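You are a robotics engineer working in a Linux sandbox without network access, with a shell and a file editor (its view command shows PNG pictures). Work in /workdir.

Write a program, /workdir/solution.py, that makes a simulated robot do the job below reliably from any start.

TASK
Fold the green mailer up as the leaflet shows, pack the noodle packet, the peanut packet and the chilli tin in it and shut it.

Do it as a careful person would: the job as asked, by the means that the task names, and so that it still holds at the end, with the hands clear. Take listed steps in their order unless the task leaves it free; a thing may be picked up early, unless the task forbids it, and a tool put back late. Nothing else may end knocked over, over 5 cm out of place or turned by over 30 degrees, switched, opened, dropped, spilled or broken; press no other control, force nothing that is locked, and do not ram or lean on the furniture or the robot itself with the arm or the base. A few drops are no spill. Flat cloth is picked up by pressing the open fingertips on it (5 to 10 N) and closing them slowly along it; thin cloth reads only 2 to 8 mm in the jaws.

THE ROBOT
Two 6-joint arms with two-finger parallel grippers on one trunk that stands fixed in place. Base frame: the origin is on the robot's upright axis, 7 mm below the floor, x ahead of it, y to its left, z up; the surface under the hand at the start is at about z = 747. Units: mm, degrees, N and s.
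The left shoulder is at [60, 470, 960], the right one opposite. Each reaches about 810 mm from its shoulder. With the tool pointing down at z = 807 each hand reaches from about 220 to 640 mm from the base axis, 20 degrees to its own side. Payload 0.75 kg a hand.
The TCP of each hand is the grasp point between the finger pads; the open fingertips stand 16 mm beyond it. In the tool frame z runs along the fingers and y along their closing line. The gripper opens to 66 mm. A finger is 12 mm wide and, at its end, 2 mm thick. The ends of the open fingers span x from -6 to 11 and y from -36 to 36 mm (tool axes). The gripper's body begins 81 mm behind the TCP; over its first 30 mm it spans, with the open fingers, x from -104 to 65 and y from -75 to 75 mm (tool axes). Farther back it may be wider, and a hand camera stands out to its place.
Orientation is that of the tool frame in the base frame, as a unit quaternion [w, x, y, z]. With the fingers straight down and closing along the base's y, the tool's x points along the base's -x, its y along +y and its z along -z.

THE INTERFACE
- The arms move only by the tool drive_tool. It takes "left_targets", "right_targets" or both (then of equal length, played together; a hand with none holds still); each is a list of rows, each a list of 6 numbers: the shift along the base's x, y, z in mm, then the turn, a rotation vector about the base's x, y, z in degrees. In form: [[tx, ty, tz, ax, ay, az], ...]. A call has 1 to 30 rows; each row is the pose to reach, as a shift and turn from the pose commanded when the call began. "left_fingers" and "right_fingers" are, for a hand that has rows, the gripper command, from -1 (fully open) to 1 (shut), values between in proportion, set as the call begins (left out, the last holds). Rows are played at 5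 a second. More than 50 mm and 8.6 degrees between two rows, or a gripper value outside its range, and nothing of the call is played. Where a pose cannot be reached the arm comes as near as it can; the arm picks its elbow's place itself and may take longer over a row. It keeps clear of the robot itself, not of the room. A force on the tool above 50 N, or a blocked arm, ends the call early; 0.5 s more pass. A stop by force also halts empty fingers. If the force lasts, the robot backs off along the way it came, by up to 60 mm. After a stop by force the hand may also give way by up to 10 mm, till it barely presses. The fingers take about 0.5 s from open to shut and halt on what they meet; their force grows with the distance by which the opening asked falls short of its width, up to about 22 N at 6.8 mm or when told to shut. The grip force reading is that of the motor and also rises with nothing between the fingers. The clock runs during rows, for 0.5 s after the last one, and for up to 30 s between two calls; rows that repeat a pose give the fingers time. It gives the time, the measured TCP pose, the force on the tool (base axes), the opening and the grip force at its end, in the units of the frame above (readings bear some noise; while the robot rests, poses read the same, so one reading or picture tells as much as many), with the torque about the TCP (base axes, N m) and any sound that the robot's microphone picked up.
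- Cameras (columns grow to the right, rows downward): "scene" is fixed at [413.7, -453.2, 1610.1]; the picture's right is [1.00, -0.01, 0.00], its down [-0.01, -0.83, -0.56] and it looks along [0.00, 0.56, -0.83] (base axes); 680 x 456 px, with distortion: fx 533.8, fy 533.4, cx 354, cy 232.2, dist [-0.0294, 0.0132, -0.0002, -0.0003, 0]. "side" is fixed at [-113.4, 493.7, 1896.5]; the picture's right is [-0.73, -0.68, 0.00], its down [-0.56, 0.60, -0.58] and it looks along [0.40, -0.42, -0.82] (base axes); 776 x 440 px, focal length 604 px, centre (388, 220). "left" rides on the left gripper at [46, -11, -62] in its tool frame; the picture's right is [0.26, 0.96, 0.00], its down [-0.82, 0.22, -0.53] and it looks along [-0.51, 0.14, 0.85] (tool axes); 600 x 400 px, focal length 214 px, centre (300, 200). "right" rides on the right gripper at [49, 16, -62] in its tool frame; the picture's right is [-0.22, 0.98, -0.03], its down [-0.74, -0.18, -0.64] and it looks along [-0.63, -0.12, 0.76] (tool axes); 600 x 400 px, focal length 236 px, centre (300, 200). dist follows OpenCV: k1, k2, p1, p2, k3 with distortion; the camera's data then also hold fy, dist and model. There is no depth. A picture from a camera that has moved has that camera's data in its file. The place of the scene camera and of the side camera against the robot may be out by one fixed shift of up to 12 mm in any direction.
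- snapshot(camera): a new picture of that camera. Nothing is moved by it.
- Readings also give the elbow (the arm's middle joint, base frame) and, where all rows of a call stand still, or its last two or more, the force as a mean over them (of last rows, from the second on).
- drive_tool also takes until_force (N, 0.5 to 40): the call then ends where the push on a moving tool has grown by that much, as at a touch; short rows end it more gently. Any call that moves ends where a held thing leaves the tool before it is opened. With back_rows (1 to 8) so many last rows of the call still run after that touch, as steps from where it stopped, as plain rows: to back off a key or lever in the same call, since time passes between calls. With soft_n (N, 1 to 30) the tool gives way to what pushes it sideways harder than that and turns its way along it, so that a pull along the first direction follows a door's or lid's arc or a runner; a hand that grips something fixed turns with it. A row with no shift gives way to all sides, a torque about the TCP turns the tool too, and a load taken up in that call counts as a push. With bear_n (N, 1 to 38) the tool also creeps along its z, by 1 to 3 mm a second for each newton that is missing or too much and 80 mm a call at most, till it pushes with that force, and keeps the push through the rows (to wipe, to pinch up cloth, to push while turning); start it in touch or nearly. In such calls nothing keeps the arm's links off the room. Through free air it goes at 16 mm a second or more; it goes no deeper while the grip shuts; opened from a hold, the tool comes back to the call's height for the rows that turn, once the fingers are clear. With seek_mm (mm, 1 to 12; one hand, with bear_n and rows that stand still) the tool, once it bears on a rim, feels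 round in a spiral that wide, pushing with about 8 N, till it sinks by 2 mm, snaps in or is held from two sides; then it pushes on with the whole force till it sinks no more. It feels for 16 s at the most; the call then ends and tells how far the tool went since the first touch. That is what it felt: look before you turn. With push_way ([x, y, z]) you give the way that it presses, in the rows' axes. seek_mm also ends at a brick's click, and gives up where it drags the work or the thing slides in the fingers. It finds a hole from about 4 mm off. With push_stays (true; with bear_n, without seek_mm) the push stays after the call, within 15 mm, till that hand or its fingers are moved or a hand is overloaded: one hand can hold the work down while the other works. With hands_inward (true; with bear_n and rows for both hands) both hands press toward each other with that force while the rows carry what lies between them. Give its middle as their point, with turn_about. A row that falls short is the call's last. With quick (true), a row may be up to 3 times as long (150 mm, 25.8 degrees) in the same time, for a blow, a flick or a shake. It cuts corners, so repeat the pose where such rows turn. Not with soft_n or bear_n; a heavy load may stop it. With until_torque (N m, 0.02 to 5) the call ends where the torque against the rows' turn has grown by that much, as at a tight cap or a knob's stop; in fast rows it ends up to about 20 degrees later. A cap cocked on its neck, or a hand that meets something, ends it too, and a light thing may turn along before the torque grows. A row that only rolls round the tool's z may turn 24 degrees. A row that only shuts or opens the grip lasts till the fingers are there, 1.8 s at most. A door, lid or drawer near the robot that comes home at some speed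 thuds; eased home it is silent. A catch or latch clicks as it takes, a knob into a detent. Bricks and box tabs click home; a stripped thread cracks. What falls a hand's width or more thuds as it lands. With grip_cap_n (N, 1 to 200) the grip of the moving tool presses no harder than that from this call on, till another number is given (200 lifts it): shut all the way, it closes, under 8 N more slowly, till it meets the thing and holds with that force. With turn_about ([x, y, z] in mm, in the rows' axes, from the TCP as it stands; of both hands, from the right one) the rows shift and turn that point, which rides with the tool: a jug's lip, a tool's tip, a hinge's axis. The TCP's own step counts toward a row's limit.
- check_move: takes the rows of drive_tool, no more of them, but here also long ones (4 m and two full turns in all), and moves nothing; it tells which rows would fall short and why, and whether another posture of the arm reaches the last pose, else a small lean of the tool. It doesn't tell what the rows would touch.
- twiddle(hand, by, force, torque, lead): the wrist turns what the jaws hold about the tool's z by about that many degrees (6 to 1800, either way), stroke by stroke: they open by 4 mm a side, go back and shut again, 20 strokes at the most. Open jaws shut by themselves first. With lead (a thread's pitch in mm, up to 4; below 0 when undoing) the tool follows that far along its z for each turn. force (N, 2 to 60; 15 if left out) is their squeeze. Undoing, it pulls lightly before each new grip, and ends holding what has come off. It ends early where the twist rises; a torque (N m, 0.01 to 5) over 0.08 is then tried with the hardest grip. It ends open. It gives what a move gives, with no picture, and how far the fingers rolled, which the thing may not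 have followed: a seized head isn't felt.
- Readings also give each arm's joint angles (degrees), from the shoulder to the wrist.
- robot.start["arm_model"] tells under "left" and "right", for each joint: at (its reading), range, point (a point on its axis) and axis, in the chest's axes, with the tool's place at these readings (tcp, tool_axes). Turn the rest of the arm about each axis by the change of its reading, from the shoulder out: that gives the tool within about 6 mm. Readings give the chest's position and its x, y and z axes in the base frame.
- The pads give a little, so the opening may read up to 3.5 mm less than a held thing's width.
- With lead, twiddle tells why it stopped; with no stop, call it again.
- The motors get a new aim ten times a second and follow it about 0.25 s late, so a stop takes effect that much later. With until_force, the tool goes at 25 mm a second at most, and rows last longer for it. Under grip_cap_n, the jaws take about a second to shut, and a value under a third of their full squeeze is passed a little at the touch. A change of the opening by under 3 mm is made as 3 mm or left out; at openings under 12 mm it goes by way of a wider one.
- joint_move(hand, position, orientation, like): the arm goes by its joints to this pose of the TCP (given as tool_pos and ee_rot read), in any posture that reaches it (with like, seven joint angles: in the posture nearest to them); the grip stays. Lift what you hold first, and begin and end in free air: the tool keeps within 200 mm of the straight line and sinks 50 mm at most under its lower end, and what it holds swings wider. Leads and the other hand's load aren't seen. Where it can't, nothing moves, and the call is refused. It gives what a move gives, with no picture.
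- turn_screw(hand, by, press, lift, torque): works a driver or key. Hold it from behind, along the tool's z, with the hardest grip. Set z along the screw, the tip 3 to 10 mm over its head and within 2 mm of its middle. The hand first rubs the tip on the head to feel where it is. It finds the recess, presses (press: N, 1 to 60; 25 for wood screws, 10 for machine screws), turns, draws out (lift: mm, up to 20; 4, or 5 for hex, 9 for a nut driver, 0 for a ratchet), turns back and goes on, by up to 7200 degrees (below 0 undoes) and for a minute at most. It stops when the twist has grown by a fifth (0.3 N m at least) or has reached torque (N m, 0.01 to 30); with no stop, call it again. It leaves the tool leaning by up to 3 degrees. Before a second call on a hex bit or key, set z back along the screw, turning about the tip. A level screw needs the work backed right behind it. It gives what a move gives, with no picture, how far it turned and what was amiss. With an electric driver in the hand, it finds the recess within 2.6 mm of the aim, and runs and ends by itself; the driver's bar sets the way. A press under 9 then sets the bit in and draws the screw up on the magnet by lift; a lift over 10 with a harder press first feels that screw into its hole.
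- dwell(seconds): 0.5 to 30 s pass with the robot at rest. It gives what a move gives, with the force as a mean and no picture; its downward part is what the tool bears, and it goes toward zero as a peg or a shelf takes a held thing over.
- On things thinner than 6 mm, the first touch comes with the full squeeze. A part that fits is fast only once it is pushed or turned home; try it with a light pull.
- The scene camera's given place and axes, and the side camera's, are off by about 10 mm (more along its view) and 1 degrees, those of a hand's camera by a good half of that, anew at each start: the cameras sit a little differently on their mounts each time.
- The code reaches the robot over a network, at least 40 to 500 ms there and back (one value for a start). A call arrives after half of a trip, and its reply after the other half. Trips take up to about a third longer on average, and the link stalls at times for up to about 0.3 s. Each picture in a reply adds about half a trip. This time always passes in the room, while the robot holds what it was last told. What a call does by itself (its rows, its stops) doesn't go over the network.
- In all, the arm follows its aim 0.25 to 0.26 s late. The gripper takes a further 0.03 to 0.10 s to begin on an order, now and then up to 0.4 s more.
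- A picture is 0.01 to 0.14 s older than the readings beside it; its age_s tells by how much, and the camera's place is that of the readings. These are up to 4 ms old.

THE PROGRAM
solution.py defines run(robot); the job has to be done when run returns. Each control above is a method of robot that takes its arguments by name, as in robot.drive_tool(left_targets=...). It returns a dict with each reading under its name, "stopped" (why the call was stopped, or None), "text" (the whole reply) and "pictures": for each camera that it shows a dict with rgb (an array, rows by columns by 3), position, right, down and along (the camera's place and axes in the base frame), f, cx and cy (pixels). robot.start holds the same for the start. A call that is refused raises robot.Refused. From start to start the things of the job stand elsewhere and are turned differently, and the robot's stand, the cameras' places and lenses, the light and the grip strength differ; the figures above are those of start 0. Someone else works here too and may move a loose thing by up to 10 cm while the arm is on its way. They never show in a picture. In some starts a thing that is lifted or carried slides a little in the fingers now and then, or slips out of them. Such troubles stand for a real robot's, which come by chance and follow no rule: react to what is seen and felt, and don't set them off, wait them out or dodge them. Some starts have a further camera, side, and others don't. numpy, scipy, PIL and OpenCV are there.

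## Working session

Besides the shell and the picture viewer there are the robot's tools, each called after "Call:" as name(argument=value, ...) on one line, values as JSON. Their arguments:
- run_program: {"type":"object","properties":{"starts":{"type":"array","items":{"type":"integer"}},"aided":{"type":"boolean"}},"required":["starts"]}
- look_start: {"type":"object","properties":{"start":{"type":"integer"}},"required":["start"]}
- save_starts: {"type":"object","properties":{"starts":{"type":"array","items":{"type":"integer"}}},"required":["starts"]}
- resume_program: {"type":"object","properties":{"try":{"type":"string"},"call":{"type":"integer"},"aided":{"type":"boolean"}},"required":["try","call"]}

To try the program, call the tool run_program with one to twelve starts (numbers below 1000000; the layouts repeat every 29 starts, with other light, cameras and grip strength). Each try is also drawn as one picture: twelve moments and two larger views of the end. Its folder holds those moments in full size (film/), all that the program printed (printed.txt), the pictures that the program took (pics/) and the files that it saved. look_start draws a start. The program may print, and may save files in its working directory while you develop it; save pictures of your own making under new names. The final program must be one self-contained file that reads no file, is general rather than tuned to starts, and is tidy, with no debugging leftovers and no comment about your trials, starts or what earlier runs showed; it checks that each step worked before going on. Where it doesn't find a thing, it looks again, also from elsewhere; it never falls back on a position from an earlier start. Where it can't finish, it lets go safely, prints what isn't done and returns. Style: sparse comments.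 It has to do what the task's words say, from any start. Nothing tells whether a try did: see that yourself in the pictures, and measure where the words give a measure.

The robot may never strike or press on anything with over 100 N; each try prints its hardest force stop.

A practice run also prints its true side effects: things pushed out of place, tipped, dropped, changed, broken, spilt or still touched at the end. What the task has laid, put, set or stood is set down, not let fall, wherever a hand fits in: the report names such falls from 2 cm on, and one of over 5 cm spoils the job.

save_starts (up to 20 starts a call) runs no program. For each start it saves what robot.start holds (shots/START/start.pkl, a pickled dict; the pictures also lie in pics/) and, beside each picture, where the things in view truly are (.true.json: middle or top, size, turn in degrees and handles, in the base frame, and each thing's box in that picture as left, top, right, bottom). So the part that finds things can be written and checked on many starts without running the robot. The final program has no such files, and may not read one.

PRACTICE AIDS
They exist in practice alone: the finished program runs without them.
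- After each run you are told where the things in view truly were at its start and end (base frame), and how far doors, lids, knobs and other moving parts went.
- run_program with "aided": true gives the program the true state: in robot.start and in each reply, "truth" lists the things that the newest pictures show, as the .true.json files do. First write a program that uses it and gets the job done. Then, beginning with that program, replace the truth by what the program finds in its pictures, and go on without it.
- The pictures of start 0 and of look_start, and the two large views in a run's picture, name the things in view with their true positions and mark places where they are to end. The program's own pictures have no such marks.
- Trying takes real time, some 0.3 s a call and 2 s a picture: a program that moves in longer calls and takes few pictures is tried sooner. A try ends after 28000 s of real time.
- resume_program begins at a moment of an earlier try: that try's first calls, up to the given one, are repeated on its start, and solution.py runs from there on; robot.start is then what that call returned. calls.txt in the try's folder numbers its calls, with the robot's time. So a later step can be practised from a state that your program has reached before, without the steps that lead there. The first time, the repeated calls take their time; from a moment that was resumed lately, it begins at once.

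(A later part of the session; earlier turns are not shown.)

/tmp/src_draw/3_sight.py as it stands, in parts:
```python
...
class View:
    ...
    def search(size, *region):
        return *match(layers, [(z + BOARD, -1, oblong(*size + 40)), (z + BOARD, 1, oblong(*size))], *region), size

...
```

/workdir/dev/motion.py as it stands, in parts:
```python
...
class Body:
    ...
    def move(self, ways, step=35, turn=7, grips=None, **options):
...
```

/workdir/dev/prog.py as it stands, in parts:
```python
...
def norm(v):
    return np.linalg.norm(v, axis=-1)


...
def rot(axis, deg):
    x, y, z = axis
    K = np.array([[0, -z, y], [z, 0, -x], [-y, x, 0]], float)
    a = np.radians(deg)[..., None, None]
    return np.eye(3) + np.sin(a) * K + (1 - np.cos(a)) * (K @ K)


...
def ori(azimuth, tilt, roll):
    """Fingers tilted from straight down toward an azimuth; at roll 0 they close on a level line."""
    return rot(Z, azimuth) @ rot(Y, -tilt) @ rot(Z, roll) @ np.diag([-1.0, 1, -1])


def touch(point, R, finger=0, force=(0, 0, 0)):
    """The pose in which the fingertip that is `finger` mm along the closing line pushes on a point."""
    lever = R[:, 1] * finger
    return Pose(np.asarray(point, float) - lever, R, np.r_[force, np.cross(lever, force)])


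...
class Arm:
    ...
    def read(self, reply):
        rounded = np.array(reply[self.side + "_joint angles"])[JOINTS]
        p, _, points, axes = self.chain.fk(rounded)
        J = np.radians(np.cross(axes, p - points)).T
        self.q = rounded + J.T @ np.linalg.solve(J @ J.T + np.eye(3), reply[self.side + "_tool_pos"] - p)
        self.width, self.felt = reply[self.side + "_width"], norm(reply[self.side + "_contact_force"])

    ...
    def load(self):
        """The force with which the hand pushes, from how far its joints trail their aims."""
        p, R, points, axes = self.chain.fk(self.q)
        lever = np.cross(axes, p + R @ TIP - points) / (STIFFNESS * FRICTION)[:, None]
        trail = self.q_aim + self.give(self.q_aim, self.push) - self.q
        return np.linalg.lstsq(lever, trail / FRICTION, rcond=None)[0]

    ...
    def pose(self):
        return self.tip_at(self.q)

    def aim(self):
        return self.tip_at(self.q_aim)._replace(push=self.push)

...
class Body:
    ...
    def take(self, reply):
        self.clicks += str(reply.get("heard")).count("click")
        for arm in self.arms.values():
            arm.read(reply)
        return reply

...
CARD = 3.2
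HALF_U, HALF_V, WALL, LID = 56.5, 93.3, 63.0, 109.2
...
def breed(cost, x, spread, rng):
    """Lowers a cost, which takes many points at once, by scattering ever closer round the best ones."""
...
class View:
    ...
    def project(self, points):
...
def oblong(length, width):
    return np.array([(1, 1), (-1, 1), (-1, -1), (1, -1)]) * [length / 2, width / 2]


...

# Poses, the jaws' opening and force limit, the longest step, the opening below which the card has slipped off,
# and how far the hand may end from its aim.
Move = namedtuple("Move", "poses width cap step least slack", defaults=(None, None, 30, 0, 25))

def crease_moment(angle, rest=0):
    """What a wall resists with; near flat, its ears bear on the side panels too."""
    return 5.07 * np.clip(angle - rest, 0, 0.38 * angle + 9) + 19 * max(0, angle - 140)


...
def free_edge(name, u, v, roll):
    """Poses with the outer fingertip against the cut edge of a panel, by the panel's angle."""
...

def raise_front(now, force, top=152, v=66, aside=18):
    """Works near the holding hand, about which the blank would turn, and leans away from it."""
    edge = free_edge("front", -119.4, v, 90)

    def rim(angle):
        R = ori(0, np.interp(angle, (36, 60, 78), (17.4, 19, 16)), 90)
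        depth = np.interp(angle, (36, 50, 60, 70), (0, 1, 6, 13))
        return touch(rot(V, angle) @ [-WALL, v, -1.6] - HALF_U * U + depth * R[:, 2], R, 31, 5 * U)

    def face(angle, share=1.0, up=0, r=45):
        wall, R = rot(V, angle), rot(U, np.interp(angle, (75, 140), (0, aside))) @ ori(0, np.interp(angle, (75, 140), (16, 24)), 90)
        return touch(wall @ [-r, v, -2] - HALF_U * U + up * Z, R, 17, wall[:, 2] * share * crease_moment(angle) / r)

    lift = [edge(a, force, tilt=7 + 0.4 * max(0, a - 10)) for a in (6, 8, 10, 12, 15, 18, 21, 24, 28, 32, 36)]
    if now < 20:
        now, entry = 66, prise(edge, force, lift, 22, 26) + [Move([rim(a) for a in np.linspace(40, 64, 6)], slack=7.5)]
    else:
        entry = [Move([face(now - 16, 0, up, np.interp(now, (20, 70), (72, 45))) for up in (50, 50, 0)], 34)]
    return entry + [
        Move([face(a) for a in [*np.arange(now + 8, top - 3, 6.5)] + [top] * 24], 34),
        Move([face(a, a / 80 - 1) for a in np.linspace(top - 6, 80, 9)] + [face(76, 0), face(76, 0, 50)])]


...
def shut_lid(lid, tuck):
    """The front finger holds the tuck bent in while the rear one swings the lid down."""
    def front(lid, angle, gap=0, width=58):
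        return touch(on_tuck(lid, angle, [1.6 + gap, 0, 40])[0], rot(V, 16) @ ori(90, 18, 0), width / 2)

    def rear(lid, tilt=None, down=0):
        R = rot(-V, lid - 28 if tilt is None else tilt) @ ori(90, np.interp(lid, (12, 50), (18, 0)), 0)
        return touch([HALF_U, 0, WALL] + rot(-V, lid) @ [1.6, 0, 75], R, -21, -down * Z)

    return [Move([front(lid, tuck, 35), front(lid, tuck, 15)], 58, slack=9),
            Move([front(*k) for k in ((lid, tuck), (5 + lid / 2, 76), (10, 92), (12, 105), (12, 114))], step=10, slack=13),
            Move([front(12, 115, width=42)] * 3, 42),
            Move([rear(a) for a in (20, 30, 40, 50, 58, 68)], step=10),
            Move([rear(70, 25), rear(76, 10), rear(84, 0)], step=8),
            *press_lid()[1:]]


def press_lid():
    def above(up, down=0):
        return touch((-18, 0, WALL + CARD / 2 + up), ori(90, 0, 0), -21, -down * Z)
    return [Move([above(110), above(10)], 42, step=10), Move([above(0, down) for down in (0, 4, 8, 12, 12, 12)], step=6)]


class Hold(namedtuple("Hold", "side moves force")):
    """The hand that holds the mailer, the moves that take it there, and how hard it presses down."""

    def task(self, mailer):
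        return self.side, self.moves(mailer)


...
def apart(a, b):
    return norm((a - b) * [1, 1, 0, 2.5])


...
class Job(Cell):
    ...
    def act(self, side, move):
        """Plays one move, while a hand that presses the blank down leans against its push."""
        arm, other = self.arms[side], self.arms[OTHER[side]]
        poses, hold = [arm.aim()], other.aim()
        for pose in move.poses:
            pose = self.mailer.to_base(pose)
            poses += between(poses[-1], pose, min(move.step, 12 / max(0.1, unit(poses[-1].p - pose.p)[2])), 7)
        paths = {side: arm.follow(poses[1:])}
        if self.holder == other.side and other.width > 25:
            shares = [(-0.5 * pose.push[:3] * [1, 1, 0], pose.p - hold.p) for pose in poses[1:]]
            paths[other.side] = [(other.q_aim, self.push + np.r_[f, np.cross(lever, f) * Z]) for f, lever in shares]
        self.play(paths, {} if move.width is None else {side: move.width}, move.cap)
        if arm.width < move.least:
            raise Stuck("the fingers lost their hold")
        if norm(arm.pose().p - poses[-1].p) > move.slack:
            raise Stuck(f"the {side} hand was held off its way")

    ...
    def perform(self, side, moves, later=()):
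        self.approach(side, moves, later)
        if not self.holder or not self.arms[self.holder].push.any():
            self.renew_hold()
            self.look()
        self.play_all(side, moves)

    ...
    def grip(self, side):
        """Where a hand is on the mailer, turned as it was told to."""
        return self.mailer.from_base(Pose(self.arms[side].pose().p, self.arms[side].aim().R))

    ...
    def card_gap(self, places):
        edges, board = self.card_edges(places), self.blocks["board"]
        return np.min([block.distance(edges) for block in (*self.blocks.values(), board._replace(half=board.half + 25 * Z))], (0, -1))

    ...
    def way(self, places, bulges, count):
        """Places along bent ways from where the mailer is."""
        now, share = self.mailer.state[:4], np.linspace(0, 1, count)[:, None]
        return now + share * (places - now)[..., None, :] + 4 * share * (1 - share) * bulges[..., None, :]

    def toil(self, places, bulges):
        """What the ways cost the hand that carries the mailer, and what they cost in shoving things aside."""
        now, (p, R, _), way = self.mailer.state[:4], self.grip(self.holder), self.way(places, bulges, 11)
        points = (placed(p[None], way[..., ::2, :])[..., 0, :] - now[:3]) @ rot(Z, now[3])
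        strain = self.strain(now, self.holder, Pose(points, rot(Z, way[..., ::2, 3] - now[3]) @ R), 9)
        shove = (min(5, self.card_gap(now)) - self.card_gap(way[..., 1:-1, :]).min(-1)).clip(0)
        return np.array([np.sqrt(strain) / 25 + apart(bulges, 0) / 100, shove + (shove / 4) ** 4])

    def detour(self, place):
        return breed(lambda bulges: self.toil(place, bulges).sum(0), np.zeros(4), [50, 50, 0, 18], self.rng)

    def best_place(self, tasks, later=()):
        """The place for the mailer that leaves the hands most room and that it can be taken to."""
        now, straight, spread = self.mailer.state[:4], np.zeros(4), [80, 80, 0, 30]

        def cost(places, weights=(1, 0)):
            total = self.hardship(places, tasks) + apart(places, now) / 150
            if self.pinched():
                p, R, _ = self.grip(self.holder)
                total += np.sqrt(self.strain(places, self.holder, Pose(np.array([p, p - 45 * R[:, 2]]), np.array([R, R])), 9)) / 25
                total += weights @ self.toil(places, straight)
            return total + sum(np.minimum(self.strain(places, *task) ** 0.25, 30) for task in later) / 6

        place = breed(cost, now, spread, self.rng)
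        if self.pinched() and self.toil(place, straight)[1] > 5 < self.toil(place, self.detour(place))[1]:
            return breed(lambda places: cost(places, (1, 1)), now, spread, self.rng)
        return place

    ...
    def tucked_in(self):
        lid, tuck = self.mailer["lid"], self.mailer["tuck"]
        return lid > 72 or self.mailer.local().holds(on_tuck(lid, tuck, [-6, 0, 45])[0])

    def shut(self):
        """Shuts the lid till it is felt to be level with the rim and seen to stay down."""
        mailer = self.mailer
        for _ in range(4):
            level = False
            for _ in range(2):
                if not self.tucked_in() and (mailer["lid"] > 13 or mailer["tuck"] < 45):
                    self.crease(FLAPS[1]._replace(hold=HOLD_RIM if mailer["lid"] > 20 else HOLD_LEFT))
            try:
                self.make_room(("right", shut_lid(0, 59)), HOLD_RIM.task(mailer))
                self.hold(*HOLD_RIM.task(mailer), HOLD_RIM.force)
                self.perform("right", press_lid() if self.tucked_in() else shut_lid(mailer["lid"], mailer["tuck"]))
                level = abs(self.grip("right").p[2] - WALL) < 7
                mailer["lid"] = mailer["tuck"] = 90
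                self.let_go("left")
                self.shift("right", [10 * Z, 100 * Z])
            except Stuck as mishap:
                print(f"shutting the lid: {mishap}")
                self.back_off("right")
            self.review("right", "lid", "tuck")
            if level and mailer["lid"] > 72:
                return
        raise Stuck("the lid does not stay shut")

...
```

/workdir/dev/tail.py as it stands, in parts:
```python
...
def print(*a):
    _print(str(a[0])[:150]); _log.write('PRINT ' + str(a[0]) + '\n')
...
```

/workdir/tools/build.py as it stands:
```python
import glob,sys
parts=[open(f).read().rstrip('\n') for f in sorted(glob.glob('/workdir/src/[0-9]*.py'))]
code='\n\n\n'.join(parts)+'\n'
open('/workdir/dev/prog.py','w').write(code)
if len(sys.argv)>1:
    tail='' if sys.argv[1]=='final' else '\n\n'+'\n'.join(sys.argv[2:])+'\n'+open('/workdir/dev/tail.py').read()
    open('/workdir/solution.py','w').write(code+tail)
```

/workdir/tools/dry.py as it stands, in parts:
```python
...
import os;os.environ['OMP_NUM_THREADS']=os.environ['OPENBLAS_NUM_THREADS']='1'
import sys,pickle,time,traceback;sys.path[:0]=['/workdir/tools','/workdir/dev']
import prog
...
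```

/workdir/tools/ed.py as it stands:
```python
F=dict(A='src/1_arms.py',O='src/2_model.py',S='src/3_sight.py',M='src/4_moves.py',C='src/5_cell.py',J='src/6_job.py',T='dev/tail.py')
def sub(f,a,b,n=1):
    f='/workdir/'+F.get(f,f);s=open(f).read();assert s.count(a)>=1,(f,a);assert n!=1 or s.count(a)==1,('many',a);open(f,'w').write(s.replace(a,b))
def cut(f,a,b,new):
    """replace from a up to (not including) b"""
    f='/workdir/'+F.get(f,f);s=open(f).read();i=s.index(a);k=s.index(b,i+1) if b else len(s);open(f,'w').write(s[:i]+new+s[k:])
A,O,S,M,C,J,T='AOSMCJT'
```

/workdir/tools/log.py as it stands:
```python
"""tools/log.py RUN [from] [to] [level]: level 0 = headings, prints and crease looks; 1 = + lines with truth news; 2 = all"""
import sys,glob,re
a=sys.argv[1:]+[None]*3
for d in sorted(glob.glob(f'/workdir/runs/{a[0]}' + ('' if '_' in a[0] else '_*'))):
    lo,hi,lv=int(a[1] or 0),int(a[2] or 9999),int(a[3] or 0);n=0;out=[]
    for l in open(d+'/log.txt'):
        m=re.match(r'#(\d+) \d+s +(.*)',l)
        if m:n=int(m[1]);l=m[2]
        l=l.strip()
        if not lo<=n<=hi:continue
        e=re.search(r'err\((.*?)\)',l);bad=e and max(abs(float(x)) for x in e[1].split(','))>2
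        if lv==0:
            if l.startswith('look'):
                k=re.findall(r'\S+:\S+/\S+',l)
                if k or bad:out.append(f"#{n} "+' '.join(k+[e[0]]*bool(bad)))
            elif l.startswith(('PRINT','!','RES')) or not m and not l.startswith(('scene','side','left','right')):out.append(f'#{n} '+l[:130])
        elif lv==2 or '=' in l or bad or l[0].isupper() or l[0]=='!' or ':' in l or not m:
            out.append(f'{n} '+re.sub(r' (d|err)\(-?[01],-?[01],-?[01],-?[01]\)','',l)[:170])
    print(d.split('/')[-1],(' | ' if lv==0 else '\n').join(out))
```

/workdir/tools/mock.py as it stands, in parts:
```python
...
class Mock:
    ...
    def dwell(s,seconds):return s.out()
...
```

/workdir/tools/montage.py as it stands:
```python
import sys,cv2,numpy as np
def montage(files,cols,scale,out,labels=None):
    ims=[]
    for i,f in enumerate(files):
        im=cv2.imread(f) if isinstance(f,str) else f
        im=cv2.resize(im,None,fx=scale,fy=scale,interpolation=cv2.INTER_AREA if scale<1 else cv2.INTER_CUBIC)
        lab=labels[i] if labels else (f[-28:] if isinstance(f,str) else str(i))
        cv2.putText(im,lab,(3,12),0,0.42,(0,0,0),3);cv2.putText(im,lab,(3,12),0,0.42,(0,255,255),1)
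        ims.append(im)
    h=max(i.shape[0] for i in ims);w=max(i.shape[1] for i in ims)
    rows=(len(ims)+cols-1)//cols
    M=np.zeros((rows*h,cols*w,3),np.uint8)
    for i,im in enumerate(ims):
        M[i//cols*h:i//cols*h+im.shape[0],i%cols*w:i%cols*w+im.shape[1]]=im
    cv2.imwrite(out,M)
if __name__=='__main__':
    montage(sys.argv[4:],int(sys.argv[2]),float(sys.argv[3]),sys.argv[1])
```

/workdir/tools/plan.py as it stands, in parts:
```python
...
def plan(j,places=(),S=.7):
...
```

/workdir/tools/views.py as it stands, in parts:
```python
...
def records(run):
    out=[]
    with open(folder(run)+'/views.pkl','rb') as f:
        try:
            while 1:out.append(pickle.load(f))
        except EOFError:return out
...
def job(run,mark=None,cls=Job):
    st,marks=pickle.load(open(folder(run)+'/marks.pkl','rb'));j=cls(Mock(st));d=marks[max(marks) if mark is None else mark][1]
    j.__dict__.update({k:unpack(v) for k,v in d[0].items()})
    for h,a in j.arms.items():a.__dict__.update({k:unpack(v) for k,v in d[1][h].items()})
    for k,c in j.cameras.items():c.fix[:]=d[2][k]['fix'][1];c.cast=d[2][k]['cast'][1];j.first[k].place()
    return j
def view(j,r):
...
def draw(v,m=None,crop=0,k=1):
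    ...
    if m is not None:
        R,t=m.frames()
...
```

```bash
cd /workdir && cat > tools/rims.py <<'EOF'
import sys,re,glob
for f in sorted(sum([glob.glob(f'/workdir/runs/{r}*/log.txt') for r in sys.argv[1:]],[])):
    L=open(f).read()
    if 'STEP 2' not in L:continue
    ls=L.split('STEP 2')[1].split('STEP 3')[0].split('\n')
    for i,l in enumerate(ls):
        m=re.search(r'   r\((-\d+),(\d+),(\d+)\) (e\S+) (L\S+) (w\d+)',l)
        if m and -84<=int(m[1])<=-72 and 40<=int(m[3])<=50:
            g=lambda l:re.sub(r'#\d+ \d+s +| [LR][bf]e=\S+| back=\S+| lid=\S+| F\d+| (noodle|peanut|chilli|small )=\S+','',l)[:75]
            print(f[14:-8].replace('start',''),m[6],m[5],'|',g(ls[i+1]),'|',g(ls[i+2])[:22])
EOF
python3 tools/rims.py 167 164 160
```

```text
160_2 w57 L(6,0,5) | r(-50,29,61) e(4,-1,3) L(6,2,-3) w44 M=379,-69,732,0,0 front=77 Louter=-0 | r(6,30,25) e(7,0,-2) L
160_25 w54 L(6,0,1) | r(-52,30,60) e(2,0,3) L(5,1,-2) w43 M=377,-115,742,-1,0 front=74 | r(3,32,25) e(4,2,-2) L
160_37 w52 L(5,0,2) | r(-59,28,62) e(-6,-2,5) L(30,7,-27) w49 M=456,-255,747,19,0 front=60 Louter | PRINT folding the fron
160_45 w25 L(0,-2,1) | PRINT folding the front: the fingers lost their hold | r(-86,28,102) e(0,-2,-
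160_45 w32 L(2,-1,1) | r(-53,30,58) e(0,0,1) L(5,0,-3) w22 front=82 | r(3,31,27) e(3,1,-1) L
160_52 w39 L(1,-1,-0) | r(-52,28,58) e(1,-2,1) L(6,2,-6) w23 M=414,-207,736,13,0 front=83 | r(3,29,31) e(3,-1,4) L
160_57 w54 L(8,2,2) | r(-52,30,58) e(1,0,1) L(6,1,-2) w39 front=75 | r(1,31,30) e(2,1,3) L(
160_58 w55 L(7,2,4) | r(-50,29,60) e(3,-1,2) L(4,0,-3) w42 M=388,-85,749,-4,0 front=75 Louter=-0 | r(0,31,32) e(1,1,5) L(
160_59 w57 L(6,1,3) | r(-51,30,59) e(2,0,2) L(5,1,0) w47 front=73 | r(2,31,24) e(3,1,-3) L
160_65 w56 L(8,2,3) | r(-50,29,60) e(4,-1,3) L(7,5,-2) w45 M=380,-131,739,1,0 front=76 Louter=-0 | r(3,30,24) e(4,0,-3) L
160_68 w58 L(6,0,3) | r(-50,30,60) e(3,0,2) L(6,2,-1) w47 M=390,-105,738,0,0 front=74 Louter=-0 | r(3,31,26) e(4,1,-1) L
164_100 w41 L(3,0,-4) | r(-47,27,61) e(6,-3,3) L(2,1,-6) w23 | PRINT folding the fron
164_105 w55 L(8,4,-2) | r(-51,29,58) e(2,-1,0) L(4,0,2) w39 front=76 | r(0,30,27) e(2,0,-2) L
164_109 w55 L(5,0,2) | r(-62,29,59) e(-9,-1,1) L(17,9,-17) w55 M=395,-194,732,5,0 front=53 | PRINT folding the fron
164_110 w52 L(7,2,1) | r(-51,29,58) e(2,-1,0) L(6,2,3) w34 front=79 | r(0,29,27) e(3,-1,-3) 
164_115 w54 L(9,2,-0) | r(-46,29,70) e(8,-1,12) L(11,5,-13) w49 front=78 | PRINT folding the fron
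164_89 w56 L(6,2,-0) | r(-51,29,59) e(3,-1,2) L(5,1,-0) w40 front=78 | r(2,30,28) e(4,0,-2) L
164_90 w55 L(8,4,-2) | r(-51,29,59) e(2,-1,2) L(5,1,-0) w44 M=399,-164,749,-5,0 front=74 | r(0,30,33) e(2,0,3) L(
164_92 w56 L(6,-1,8) | r(-51,28,57) e(2,-2,-0) L(2,-1,5) w44 front=74 | r(-2,29,31) e(1,-1,1) 
164_95 w45 L(8,-2,-2) | r(-51,30,59) e(2,0,2) L(2,1,3) w23 M=440,-218,747,52,0 front=86 | r(0,29,28) e(2,-1,-2) 
164_96 w54 L(5,-1,2) | r(-50,28,58) e(3,-2,0) L(6,3,-3) w41 front=74 | r(0,29,34) e(2,-1,4) L
167_108 w54 L(12,4,-1) | r(-50,29,59) e(3,-1,2) L(4,0,2) w41 M=429,-193,732,11,0 front=73 | r(5,32,36) e(7,2,6) L(
167_119 w55 L(8,3,2) | r(-50,29,59) e(3,-1,2) L(7,5,-2) w43 M=400,-145,749,-7,0 front=74 | r(0,31,34) e(3,1,4) L(
167_120 w54 L(8,2,1) | r(-68,29,58) e(-14,-1,1) L(31,15,-24) w52 front=53 | PRINT folding the fron
167_121 w58 L(7,0,3) | r(-52,29,59) e(2,-1,2) L(3,-1,2) w47 front=72 | r(0,30,29) e(2,0,-1) L
167_129 w40 L(0,-1,-2) | r(-45,26,61) e(9,-4,4) L(3,2,-1) w22 | PRINT folding the fron
167_132 w56 L(4,-1,5) | r(-53,29,58) e(1,-1,1) L(6,1,2) w40 front=74 | r(1,30,28) e(3,0,-2) L
167_134 w55 L(6,1,2) | r(-52,28,57) e(1,-2,-0) L(4,-1,2) w42 front=75 | r(0,30,29) e(2,0,-1) L
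167_138 w56 L(8,3,2) | r(-66,28,59) e(-12,-2,2) L(26,17,-24) w54 front=55 | PRINT folding the fron
167_144 w54 L(10,3,-4) | r(-57,29,61) e(-3,-1,4) L(18,7,-15) w54 M=461,-194,747,11,0 front=58 | r(-18,7,6) e(-16,-23,-
167_144 w27 L(2,-1,3) | r(-52,27,58) e(1,-3,1) L(3,0,-2) w22 M=457,-180,748,21,1 front=82 | r(3,30,33) e(5,0,3) L(
```

```bash
cd /workdir && cat > /tmp/e2.py <<'EOF'
import sys;sys.path[:0]=['/workdir/tools']
from ed import *
cut(M,'def raise_front(','    lift = [edge(a, force, tilt=7','''def raise_front(now, force, top=152, v=64):
    """Works near the holding hand, about which the blank would turn, and leans away from it."""
    edge = free_edge("front", -119.4, v, 90)

    def rim(angle):
        R = ori(0, np.interp(angle, (36, 60, 78), (17.4, 19, 16)), 90)
        depth = np.interp(angle, (36, 50, 60, 70), (0, 1, 6, 13))
        return touch(rot(V, angle) @ [-WALL, v, -1.6] - HALF_U * U + depth * R[:, 2], R, 31, 5 * U)

    def face(angle, share=1.0, up=0, r=45):
        wall, far = rot(V, angle), np.interp(angle, (75, 140), (0, 1))
        return touch(wall @ [-r, v, -2] - HALF_U * U + up * Z, rot(U, 13 * far) @ ori(0, 16 + 8 * far, 90), 17,
                     wall[:, 2] * share * crease_moment(angle) / r)

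''')
sub(M,'# and how far the hand may end from its aim.','# and how far the hand may end from its aim (in mm, and in steps of 2 N).')
sub(J,'if norm(arm.pose().p - poses[-1].p) > move.slack:','if max(norm(arm.pose().p - poses[-1].p), norm(arm.load()) / 2) > move.slack:')
sub(M,'''            *press_lid()[1:]]''','''            Move([rear(90, 0, down) for down in (0, 4, 8, 12, 12, 12)], step=6),
            Move([touch(rear(90, 0).p + up * Z, rear(90, 0).R) for up in (10, 90)])]''')
cut(M,'def press_lid():','class Hold','''def press_lid():
    def above(up, down=0):
        return touch((-25, 0, WALL + CARD / 2 + up), ori(90, 0, 0), 0, -down * Z)
    return [Move([above(90)] * 3 + [above(10)], 0, step=10), Move([above(0, down) for down in (0, 4, 8, 12, 12)], step=6)]


''')
cut(J,'''                self.perform("right", press_lid() if''','''                mailer["lid"] = mailer["tuck"] = 90''','''                self.perform("right", shut_lid(mailer["lid"], mailer["tuck"]) * (not self.tucked_in()) + press_lid())
                self.take(self.robot.dwell(seconds=30))
                level = abs(self.grip("right").p[2] - WALL) < 7
''')
sub(J,'"""Shuts the lid till it is felt to be level with the rim and seen to stay down."""','"""Shuts the lid and holds it while its creases settle, till it is felt to be level and seen to stay down."""')
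EOF
python3 /tmp/e2.py && python3 tools/build.py && python3 - <<'EOF'
import re,glob,numpy as np
# largest loads by step in normal runs
for f in sorted(glob.glob('/workdir/runs/167_*/log.txt')+glob.glob('/workdir/runs/164_*/log.txt')):
    L=open(f).read();o=[]
    for part in L.split('STEP ')[1:]:
        v=[np.linalg.norm([float(x) for x in m.split(',')]) for m in re.findall(r'L\((.*?)\)',part)]
        o.append('%3.0f'%max(v or [0]))
    s=L.split('STEP 8')[1] if 'STEP 8' in L else ''
    print(f[14:-8],*o,[round(np.linalg.norm([float(x) for x in m.split(',')])) for m in re.findall(r'   r\(\S+ e\S+ L\((.*?)\) w5\d',s)])
EOF
```

```text
164_start100   9  29  29  36  75  44  12  24  16 [1, 4]
164_start105  15  34  29  29  33  30  35  26  12 [2, 8]
164_start108  18 []
164_start109  13  53  28  38  32  30  10  22  15 [4, 6]
164_start110  23  99  27  30  49  22  14  22  16 [4, 7]
164_start115  15  34  27  34  73  24  10  26  20 [3, 3]
164_start89   7  30  27  62  29  25   9  22  23 [0, 10]
164_start90   8  32  30  34  28  32  12  21  15 [0, 3]
164_start91  10  32 []
164_start92  13  35  25 []
164_start95  13  30  30  31  26  18  15  20  22 [6, 8]
164_start96  11  33  33  55  31  22  11  21  16 [1, 3]
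167_start108   7  86  25  32  28  23  12  22  13 [1, 10]
167_start119   6  32  26  22  28  31  10  20  15 [2, 6]
167_start120   6  40  42  34  29  32  13  24  17 [6, 3]
167_start121  13  55  27  37  26  22  13  23  16 [2, 5]
167_start124  12  35  32  61  25  73  12  20  20 [3, 4]
167_start129  12  32  26  25  28  25  11  26  16 [4, 4]
167_start132  15  29  27  29  40  21  11  23  19 [4, 6]
167_start134   6  38  27  34  33  29  20  20  18 [4, 5]
167_start138   7  31  39  29  94  34  13  23  15 [1, 7]
167_start139  31 161  28 []
167_start144   9  39  28  28  24  23  12  23  24 [5, 5, 2, 8]
167_start95   7  28  26  40  25  21  18  19  21 [0, 7]
```

```bash
cd /workdir && grep -n -E 'small =|STEP|CREASE|PLACE|PRINT' runs/167_start95/log.txt | sed -E 's/ (noodle|peanut|chilli)=\S+//g' | cut -c1-190 | head -70
```

```text
1:#0 0s STEP 0 finding the things M=435,-279,747,-8,0 small =375,113,750,5,0
30:#45 61s STEP 1 raising the back wall
31:#45 61s CREASE right wing
32:#45 61s PLACE (404,-264,745,19)
69:#105 148s PLACE (401,-265,745,13)
88:#129 187s PLACE (400,-266,745,13)
89:#129 187s PLACE (396,-265,745,10)
97:#138 207s CREASE back
98:#138 207s PLACE (386,-263,745,6)
118:#168 257s CREASE back
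119:#168 257s PLACE (407,-276,745,13)
127:#178 271s PLACE (389,-264,745,4)
143:#204 316s STEP 2 raising the front wall
144:#204 316s CREASE front
145:#204 316s PLACE (435,-201,745,52)
153:#216 332s PLACE (451,-259,745,16)
174:#244 391s PLACE (436,-183,745,58)
182:#253 406s PLACE (452,-260,745,16)
199:#274 450s PLACE (438,-163,745,64)
224:#311 521s STEP 3 folding the ears in
225:#311 521s CREASE right back ear
226:#311 521s PLACE (409,-266,745,19)
235:#326 537s PLACE (408,-265,745,20)
252:#355 581s CREASE right front ear
253:#355 581s PLACE (428,-248,745,38)
260:#365 600s CREASE right back ear
261:#365 600s PLACE (403,-266,745,14)
269:#374 614s PLACE (400,-266,745,12)
285:#396 644s CREASE right front ear
286:#396 644s PLACE (419,-260,745,28)
294:#406 658s PLACE (408,-265,745,15)
308:#427 691s CREASE left back ear
317:#438 712s PLACE (398,-266,745,13)
328:#455 744s CREASE left front ear
329:#455 744s PLACE (394,-262,745,8)
339:#469 769s CREASE left back ear
340:#469 769s PLACE (432,-242,745,43)
353:#491 805s CREASE left front ear
354:#491 805s PLACE (409,-268,745,16)
367:#512 836s STEP 4 locking the left side
368:#512 836s PLACE (517,-66,745,-15)
369:#512 836s PLACE (530,-96,745,1)
383:#531 875s PLACE (528,-7,745,1)
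411:#561 920s STEP 5 locking the right side
412:#561 920s CREASE right wing
413:#561 920s PLACE (537,-12,745,-26)
418:#570 938s   l(-28,122,102) e(-1,3,-6) L(-9,1,5) w28 small =355,217,750,30,0
433:#592 965s PLACE (532,-24,745,-22)
470:#630 1030s STEP 6 packing the goods
471:#630 1030s PLACE (543,37,745,-4)
491:#653 1067s   l(-243,228,10) e(-1,1,5) L(4,-2,-17) w50 M=540,31,747,-4,0 small =360,215,750,29,0
532:#708 1130s STEP 7 folding the lid's flaps
533:#708 1130s CREASE left wing
542:#721 1142s PLACE (543,39,745,13)
543:#723 1149s   r(8,-97,49) e(1,-1,-0) L(-5,-2,-14) w9 M=541,34,747,11,0 small =350,216,750,27,0
554:#737 1170s CREASE tuck
563:#746 1182s PLACE (540,19,745,-16)
574:#763 1216s CREASE right wing
583:#777 1242s STEP 8 shutting the lid
584:#777 1242s PLACE (400,-158,745,-5)
591:#789 1270s   go2 l(28,129,111) e(0,0,2) L(2,-2,-0) w28 small =350,218,750,27,0
613:PRINT marks 0:0 1:45 2:204 3:311 4:512 5:561 6:630 7:708 8:777 9:812 sim 1306 real 2057
```

```bash
cd /workdir && python3 - <<'EOF'
import re,glob,numpy as np
for f in sorted(glob.glob('/workdir/runs/167_*/log.txt')+glob.glob('/workdir/runs/164_*/log.txt')):
    for l in open(f):
        m=re.search(r'L\((.*?)\)',l)
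        if m and ' go' not in l and np.linalg.norm([float(x) for x in m[1].split(',')])>40: print(f[14:-8],l[:100].strip())
EOF
python3 tools/log.py 167_start95 491 575 2 | sed -E 's/ (noodle|peanut|chilli)=\S+//g' | cut -c1-110 | grep -E 'look|PLACE|M=|go|small'; cat tools/plan.py; cat tools/views.py
```

```text
164_start100 #321 570s   l(14,72,56) e(8,3,3) L(-25,68,18) w66 M=370,-194,745,12,0 Lbe=100 Ltop=59 Linner=12 Lfe=
164_start100 #392 684s   r(2,-81,23) e(0,-1,-3) L(-36,-22,14) w31 Rbe=90 Rinner=54 Rfe=90
164_start109 #88 189s   l(-23,68,6) e(-3,-2,-0) L(15,-28,-42) w60 F40
164_start110 #103 163s   l(165,107,7) e(2,1,-0) L(-54,83,2) w36 F30
164_start110 #413 664s   r(11,-89,6) e(2,1,1) L(-40,-13,25) w2 M=369,-177,736,16,0
164_start110 #437 709s   l(10,72,40) e(3,0,3) L(-22,37,11) w53 Linner=15 Ltop=95
164_start115 #343 686s   l(7,72,45) e(0,1,2) L(-32,63,20) w63 Lfe=96 Ltop=85
164_start89 #231 491s   l(22,73,18) e(-2,0,0) L(-17,56,20) w0 Lbe=128
164_start96 #260 477s   l(24,72,19) e(0,0,1) L(-26,46,15) w0 Lbe=128
167_start108 #60 97s   l(162,105,6) e(1,1,-2) L(-27,44,3) w36
167_start108 #61 98s   l(165,106,6) e(3,1,-0) L(-28,45,-8) w36 F44
167_start108 #74 123s   l(156,89,8) e(0,0,2) L(-25,45,15) w36 M=389,-195,732,12,0
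167_start108 #75 124s   l(148,102,32) e(-1,2,-0) L(-21,38,13) w36
167_start108 #92 146s   l(155,91,6) e(2,0,1) L(40,-71,-27) w36
167_start120 #61 114s   l(162,106,6) e(2,0,-0) L(-13,31,-22) w36 F41
167_start120 #176 350s   r(-68,29,58) e(-14,-1,1) L(31,15,-24) w52 F42 front=53
167_start121 #75 122s   l(166,104,8) e(3,0,1) L(24,-48,-14) w36
167_start124 #627 1159s   r(2,-87,3) e(-1,-1,-1) L(45,5,-41) w2 M=390,-269,747,14,0
167_start124 #628 1161s   r(2,-88,2) e(0,-1,-0) L(28,4,-38) w2
167_start124 #778 1426s   r(10,-71,42) e(4,1,5) L(-35,-61,18) w54 M=539,-24,747,-19,0 Rtop=97
167_start132 #303 528s   r(6,-92,4) e(0,0,-0) L(12,7,-38) w2
167_start138 #364 639s   l(11,72,41) e(5,0,4) L(-49,76,26) w56 Ltop=92 Linner=14
167_start139 #110 170s   l(-20,69,6) e(0,-1,0) L(-17,51,-7) w60 F35
167_start95 #431 704s   r(9,-90,12) e(0,0,0) L(36,4,-18) w36
167_start95 491 look (433,-237,745,40) Lbe:97/93 front:88/85
491 PLACE (409,-268,745,16)
493 r(9,-92,5) e(0,0,0) L(2,0,-18) w2 M=396,-271,747,20,0 Rbe=89
497 look (405,-271,745,20) d(-4,-3,0,4) front:88/85
503 look (405,-271,745,20) d(-4,-3,0,3) front:88/85
504 go1 l(-52,149,48) e(0,-1,3) L(0,-1,-1) w48
509 go2 l(165,188,253) e(-1,-1,3) L(-1,3,-1) w48
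512 look (405,-271,745,20) Lfe:90/93 front:90/87
512 PLACE (517,-66,745,-15)
512 PLACE (530,-96,745,1)
515 r(9,-92,5) e(0,0,-0) L(-3,-2,-13) w2 M=527,-99,747,-2,0
519 look (536,-98,745,-2) d(6,-2,0,-3) front:94/87
521 go2 l(-1,253,109) e(-1,-1,-1) L(3,-1,-1) w48
523 r(8,-92,6) e(0,0,0) L(5,3,-17) w2 M=526,-102,771,-1,14 Router=14 Rbe=90
525 r(8,-90,5) e(0,0,0) L(2,1,-14) w2 M=527,-99,747,-1,0 Router=1 Louter=17 Linner=7 Ltop=8
528 look (535,-98,745,-2) Louter:16/17 front:94/87
531 PLACE (528,-7,745,1)
533 r(11,-95,5) e(-1,0,-2) L(0,0,-16) w2 M=519,-13,747,3,0 Linner=9 Ltop=54
536 look (528,-12,745,3) d(1,-6,0,2) front:94/87
550 look (529,-12,745,3)
561 look (529,-12,745,3)
561 PLACE (537,-12,745,-26)
563 go2 r(-210,-418,213) e(0,0,-2) L(2,0,0) w28
565 l(-2,92,25) e(1,0,0) L(-11,2,-7) w8 M=531,-12,747,-25,0
568 look (539,-11,745,-25) d(3,1,0,1)
570 l(-28,122,102) e(-1,3,-6) L(-9,1,5) w28 small =355,217,750,30,0
571 go1 l(-35,100,104) e(0,0,-1) L(7,-1,0) w28
574 look (540,-11,745,-25)
"""top view of a job's state"""
import sys;sys.path[:0]=['/workdir/tools']
from spot import *
def plan(j,places=(),S=.7):
    im=np.full((int(700*S),int(1000*S),3),255,np.uint8);P=lambda p:np.round(np.stack([(500-p[...,1])*S,(850-p[...,0])*S],-1)).astype(np.int32)
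    for k,b in j.blocks.items():
        c=np.array(list(product((-1,1),repeat=3)))*b.half@b.R.T+b.middle
        if k=='leaflet':c=c[c[:,2]<900]
        cv2.polylines(im,[cv2.convexHull(P(c))],True,(0,100,200),1)
    cv2.polylines(im,[P(np.c_[j.table[1],j.table[0]])],False,(150,150,150))
    for i,pl in enumerate([j.mailer.state[:4],*places]):
        R,t=Mailer(np.r_[pl,j.mailer.state[4:]]).frames()
        for k,p in enumerate(PANELS.values()):cv2.polylines(im,[P(p.outline@R[k].T+t[k])],True,[(0,150,0),(200,0,0),(200,0,200),(0,0,200)][i%4],1)
    return im
"""access to the pictures and states that a dev run kept"""
import os;os.environ['OMP_NUM_THREADS']=os.environ['OPENBLAS_NUM_THREADS']='1'
import sys,pickle,glob;sys.path[:0]=['/workdir/tools','/workdir/dev']
from prog import *
from montage import montage
np.set_printoptions(precision=1,suppress=True,linewidth=200)
class Mock:
    class Refused(Exception):pass
    def __init__(s,st):s.start=st
def folder(run):return glob.glob(f'/workdir/runs/{run}'+('' if '_' in run else '_*'))[0]
def records(run):
    out=[]
    with open(folder(run)+'/views.pkl','rb') as f:
        try:
            while 1:out.append(pickle.load(f))
        except EOFError:return out
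def unpack(t):
    k,v=t
    return Block(*v) if k=='Block' else Pose(*v) if k=='Pose' else Mailer(v) if k=='Mailer' else {a:unpack(b) for a,b in v.items()} if k=='dict' else v
def job(run,mark=None,cls=Job):
    st,marks=pickle.load(open(folder(run)+'/marks.pkl','rb'));j=cls(Mock(st));d=marks[max(marks) if mark is None else mark][1]
    j.__dict__.update({k:unpack(v) for k,v in d[0].items()})
    for h,a in j.arms.items():a.__dict__.update({k:unpack(v) for k,v in d[1][h].items()})
    for k,c in j.cameras.items():c.fix[:]=d[2][k]['fix'][1];c.cast=d[2][k]['cast'][1];j.first[k].place()
    return j
def view(j,r):
    for h,a in j.arms.items():a.q=r['q'][h];a.width=r['w'][h];a.rest()
    for k,c in j.cameras.items():c.fix[:]=r['fix'][k]
    if r['state'] is not None:j.mailer=Mailer(r['state'])
    return View(j.cameras[r['name']],{**r['data'],'rgb':cv2.imdecode(r['data']['rgb'],1)})
def draw(v,m=None,crop=0,k=1):
    im=cv2.resize(v.rgb[...,::-1].astype(np.uint8),None,fx=k,fy=k)
    if m is not None:
        R,t=m.frames()
        for i,p in enumerate(PANELS.values()):cv2.polylines(im,[np.round(8*((v.project(p.outline@R[i].T+t[i])+.5)*k-.5)).astype(np.int32)],True,(255,0,255),1,cv2.LINE_AA,3)
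        if crop:c=(v.project(m.state[:3]+60*Z)*k).astype(int);im=cv2.copyMakeBorder(im,*[crop*2]*4,0)[c[1]+crop:c[1]+3*crop,c[0]+crop:c[0]+3*crop]
    return im.copy()
if __name__=='__main__':
    j=job(sys.argv[1]);N=[int(a) for a in sys.argv[2:]];rs=[r for r in records(sys.argv[1]) if r['n'] in N]
    montage([draw(view(j,r),j.mailer,170*(r['name'] not in SIGN)) if r['name'] not in SIGN else cv2.resize(draw(view(j,r),j.mailer),(340,227),interpolation=cv2.INTER_AREA) for r in rs],min(4,len(rs)),1,'/workdir/view/a.png',[f"{r['n']} {r['name']}" for r in rs])
```

```bash
cd /workdir && cat > /tmp/e3.py <<'EOF'
import sys;sys.path[:0]=['/workdir/tools']
from ed import *
sub(J,'if max(norm(arm.pose().p - poses[-1].p), norm(arm.load()) / 2) > move.slack:','if norm(arm.pose().p - poses[-1].p) > move.slack:')
sub(J,'if arm.width < move.least:','if not move.least <= arm.width <= move.most:')
cut(M,'# Poses, the jaws','def crease_moment','''# Poses, the jaws' opening and force limit, the longest step, the openings between which the card is rightly held,
# and how far the hand may end from its aim.
Move = namedtuple("Move", "poses width cap step least most slack", defaults=(None, None, 30, -9, 99, 25))


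''')
sub(M,'np.linspace(40, 64, 6)], slack=7.5)','np.linspace(40, 64, 6)], most=48.5, slack=7.5)')
EOF
python3 /tmp/e3.py && python3 tools/build.py && cat > /tmp/p.py <<'EOF'
import sys;sys.path[:0]=['/workdir/tools']
from plan import *
from montage import montage
a=load('167_start95',512);b=load('167_start95',531);c=load('167_start95',561)
print(a.blocks['board'])
montage([plan(a,[(530,-96,745,1)],.6),plan(b,[(528,-7,745,1)],.6)],2,1,'/workdir/view/a.png',['512','531'])
EOF
python3 /tmp/p.py; ls runs/167_start95
```

```text
Block(middle=array([380. , 109. , 743.7]), R=array([[ 0.1,  1. ,  0. ],
       [-1. ,  0.1,  0. ],
       [ 0. ,  0. ,  1. ]]), half=array([140. ,  70. ,   8.5]))
calls.txt
film
film.png
log.txt
marks.pkl
pics
printed.txt
solution.py
spots.pkl
views.pkl
```

View /workdir/view/a.png

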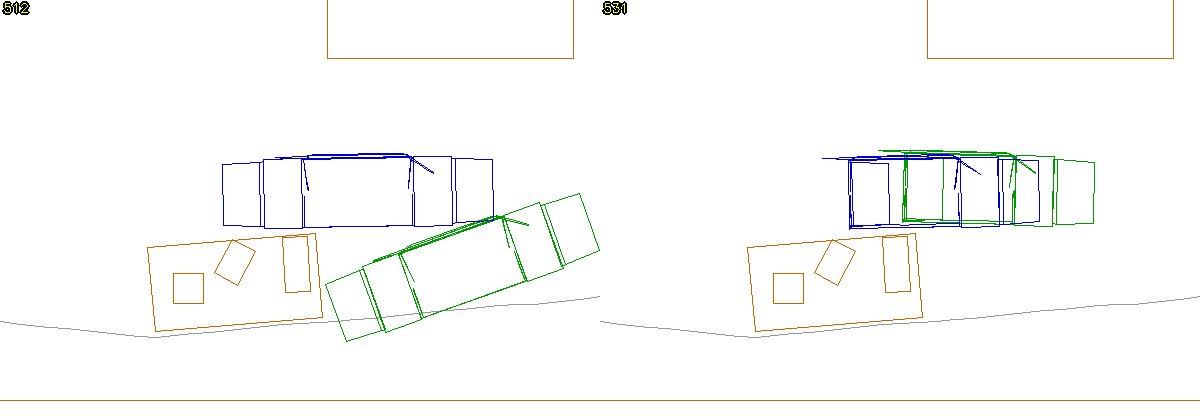

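```bash
cd /workdir && cat > /tmp/p.py <<'EOF'
import sys;sys.path[:0]=['/workdir/tools']
from plan import *
import views as Vw
from montage import montage
j=Vw.job('167_start95');rs=[r for r in Vw.records('167_start95') if r['name']=='scene']
ims=[];lab=[]
for n in (50,200,310,425,512,519):
    r=[r for r in rs if r['n']<=n][-1];v=Vw.view(j,r);im=Vw.draw(v)
    b=load('167_start95',60).blocks['board'];c=np.c_[oblong(*2*b.half[:2]),np.full(4,8.5)]@b.R.T+b.middle
    cv2.polylines(im,[np.round(v.project(c)).astype(np.int32)],True,(255,0,255),1)
    ims.append(im[130:400,240:480]);lab.append(str(r['n']))
montage(ims,6,1,'/workdir/view/a.png',lab)
a=load('167_start95',512);pl=np.array([530,-96,a.mailer['z'],1.])
for k in range(4):
    d=a.detour(pl);print(d,a.toil(pl,d),a.card_gap(a.way(pl,d,21)))
EOF
python3 /tmp/p.py
```

```text
[ 37.4 -56.8   0.  -13.9] [0.8 0. ] [12.2 14.9 17.2 19.  20.7 19.6 15.6 10.9  5.2  4.5  5.8 13.6 19.1 21.7 23.1 22.8 19.2 18.4 16.2 12.5 10.4]
[ 34.3 -53.    0.  -18. ] [0.8 0. ] [12.2 14.1 16.1 17.9 18.5 14.9 10.9  6.3  6.2  7.  17.5 22.8 27.4 30.  28.  25.8 23.9 20.2 18.3 13.4 10.4]
[ 32.4 -58.    0.  -15.3] [0.8 0. ] [12.2 15.  17.5 19.6 21.4 19.5 15.7 11.1  5.6  4.7  5.8 13.4 18.7 21.  22.2 21.8 18.1 17.3 15.4 12.  10.4]
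[ 30.7 -59.1   0.  -16.1] [0.8 0. ] [12.2 15.2 18.  20.4 22.3 20.  16.3 11.9  6.5  5.5  7.4 14.9 19.9 22.1 23.1 22.4 18.4 17.5 15.5 12.  10.4]
```

View /workdir/view/a.png

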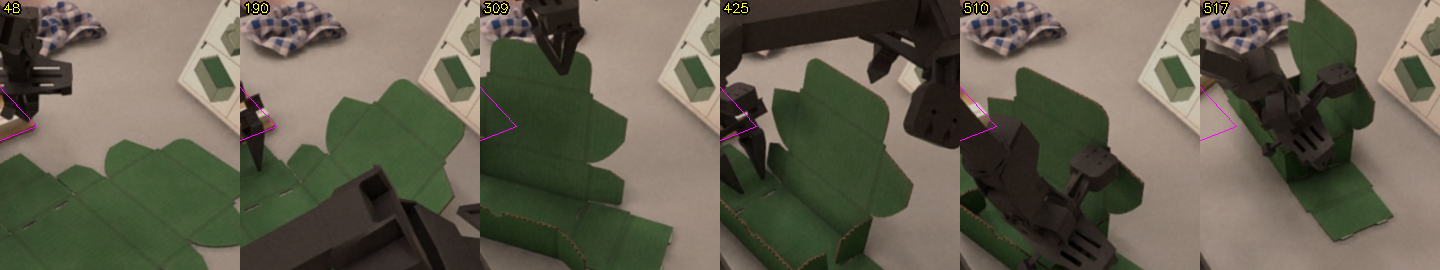

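```bash
cd /workdir && cat > /tmp/e4.py <<'EOF'
import sys;sys.path[:0]=['/workdir/tools']
from ed import *
cut(J,'    def detour(','    def best_place','''    def detour(self, place):
        """How to bend the way to a place; a long one needs a wide berth, since the mailer swings in the fingers."""
        def cost(bulges):
            lack = (berth - self.card_gap(self.way(place, bulges, 15))).clip(0)
            return self.toil(place, bulges).sum(0) + np.mean(lack ** 2, -1) / 15

        berth = min(40, apart(place, self.mailer.state[:4]) / 5)
        return breed(cost, np.zeros(4), [50, 50, 0, 18], self.rng)

''')
EOF
python3 /tmp/e4.py && python3 tools/build.py && cat > /tmp/p.py <<'EOF'
import sys,time;sys.path[:0]=['/workdir/tools']
from plan import *
from montage import montage
a=load('167_start95',512);pl=np.array([530,-96,a.mailer['z'],1.])
for k in range(4):
    t=time.time();d=a.detour(pl);print(d,a.toil(pl,d),a.card_gap(a.way(pl,d,21)).round(),time.time()-t)
montage([plan(a,a.way(pl,d,7)[1:],.6)],1,1,'/workdir/view/a.png',['512'])
EOF
python3 /tmp/p.py
```

```text
[  86.3 -127.9    0.   -33.4] [1.8 0. ] [ 12.  30.  47.  58.  66.  80.  96. 113.  95.  80.  69.  62.  58.  59.  63.  71.  85.  70.  49.  28.  10.] 2.8269498348236084
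[  88.1 -130.7    0.   -27.6] [1.7 0. ] [ 12.  30.  47.  60.  68.  77.  90. 102. 111.  97.  86.  78.  74.  74.  77.  84.  84.  64.  46.  27.  10.] 2.7178361415863037
[ 105.6 -130.4    0.   -22. ] [1.8 0. ] [ 12.  30.  47.  62.  70.  78.  90. 101. 111.  98.  87.  79.  75.  75.  78.  85.  85.  66.  48.  29.  10.] 2.7062015533447266
[ 100.4 -127.8    0.   -27.4] [1.8 0. ] [ 12.  30.  46.  59.  67.  79.  92. 107. 100.  85.  74.  66.  63.  63.  67.  75.  91.  70.  50.  29.  10.] 2.7046399116516113
```

View /workdir/view/a.png

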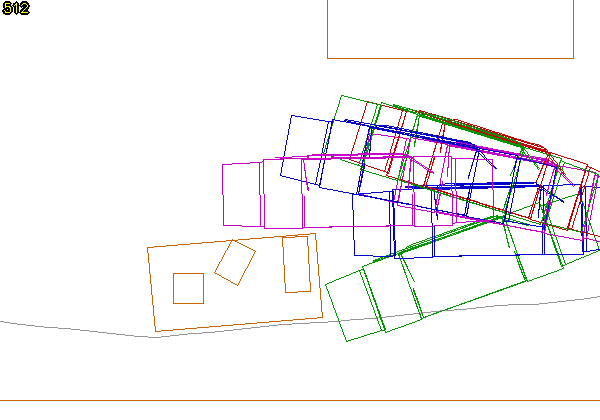

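```bash
cd /workdir && cat > /tmp/e4.py <<'EOF'
import sys;sys.path[:0]=['/workdir/tools']
from ed import *
cut(J,'    def detour(','    def best_place','''    def detour(self, place):
        """How to bend the way to a place; a long one needs a wide berth, since the mailer swings in the fingers."""
        def cost(bulges):
            lack = (berth - self.card_gap(self.way(place, bulges, len(berth)))).clip(0)
            return self.toil(place, bulges).sum(0) + np.mean(lack ** 2, -1) / 40

        berth = np.array([min(36, apart(place, self.mailer.state[:4]) * k * (1 - k)) for k in np.linspace(0, 1, 15)])
        return breed(cost, np.zeros(4), [50, 50, 0, 18], self.rng)

''')
EOF
python3 /tmp/e4.py && python3 tools/build.py && python3 /tmp/p.py && python3 tools/build.py dev "RESUME=('167',2)" "LAST=2" && grep -h -E "STEP (2|4|8)" runs/167_start{139,120,144,108,124,95}/log.txt | cut -c1-40
```

```text
[ 40.8 -84.    0.  -19.5] [1.1 0. ] [12. 20. 28. 34. 38. 38. 37. 35. 36. 35. 37. 41. 45. 46. 44. 40. 34. 27. 21. 15. 10.] 2.706270694732666
[ 37.4 -83.7   0.  -20.5] [1.1 0. ] [12. 20. 28. 34. 37. 37. 36. 34. 35. 34. 37. 41. 45. 45. 44. 39. 33. 27. 21. 14. 10.] 2.8502559661865234
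[ 41.9 -82.7   0.  -20.6] [1.1 0. ] [12. 20. 27. 34. 37. 37. 36. 34. 36. 37. 40. 45. 49. 50. 47. 42. 36. 29. 22. 15. 10.] 2.781555414199829
[ 41.8 -84.6   0.  -18.8] [1.1 0. ] [12. 20. 28. 35. 39. 39. 38. 35. 35. 35. 36. 39. 44. 44. 43. 39. 34. 27. 21. 15. 10.] 2.7443253993988037
#149 233s STEP 2 raising the front wall
#144 275s STEP 2 raising the front wall
#395 768s STEP 4 locking the left side
#664 1250s STEP 8 shutting the lid
#166 301s STEP 2 raising the front wall
#363 664s STEP 4 locking the left side
#606 1080s STEP 8 shutting the lid
#146 237s STEP 2 raising the front wall
#313 526s STEP 4 locking the left side
#554 958s STEP 8 shutting the lid
#417 770s STEP 2 raising the front wall
#680 1258s STEP 4 locking the left side
#934 1686s STEP 8 shutting the lid
#204 316s STEP 2 raising the front wall
#512 836s STEP 4 locking the left side
#777 1242s STEP 8 shutting the lid
```

```bash
cd /workdir && python3 tools/build.py dev "NOSIDE=1" && python3 -c "import ast;ast.parse(open('solution.py').read())" && (timeout 560 python3 tools/dry.py 0 2>&1 | tail -5)
```

```text
0 / / <folding the front: the fingers lost their hold> <folding the front: the fingers lost their hold> <folding the front: the fingers lost their hold> <folding the front: the fingers lost their hold> <folding the front: the fingers lost their hold> <folding the front: the fingers lost their hold> <folding the front: the fingers lost their hold> <folding the front: the fingers lost their hold> <folding the front: the fingers lost their hold> STUCK raising the front wall: the front does not stay folded | 304s 50h cpu12
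```

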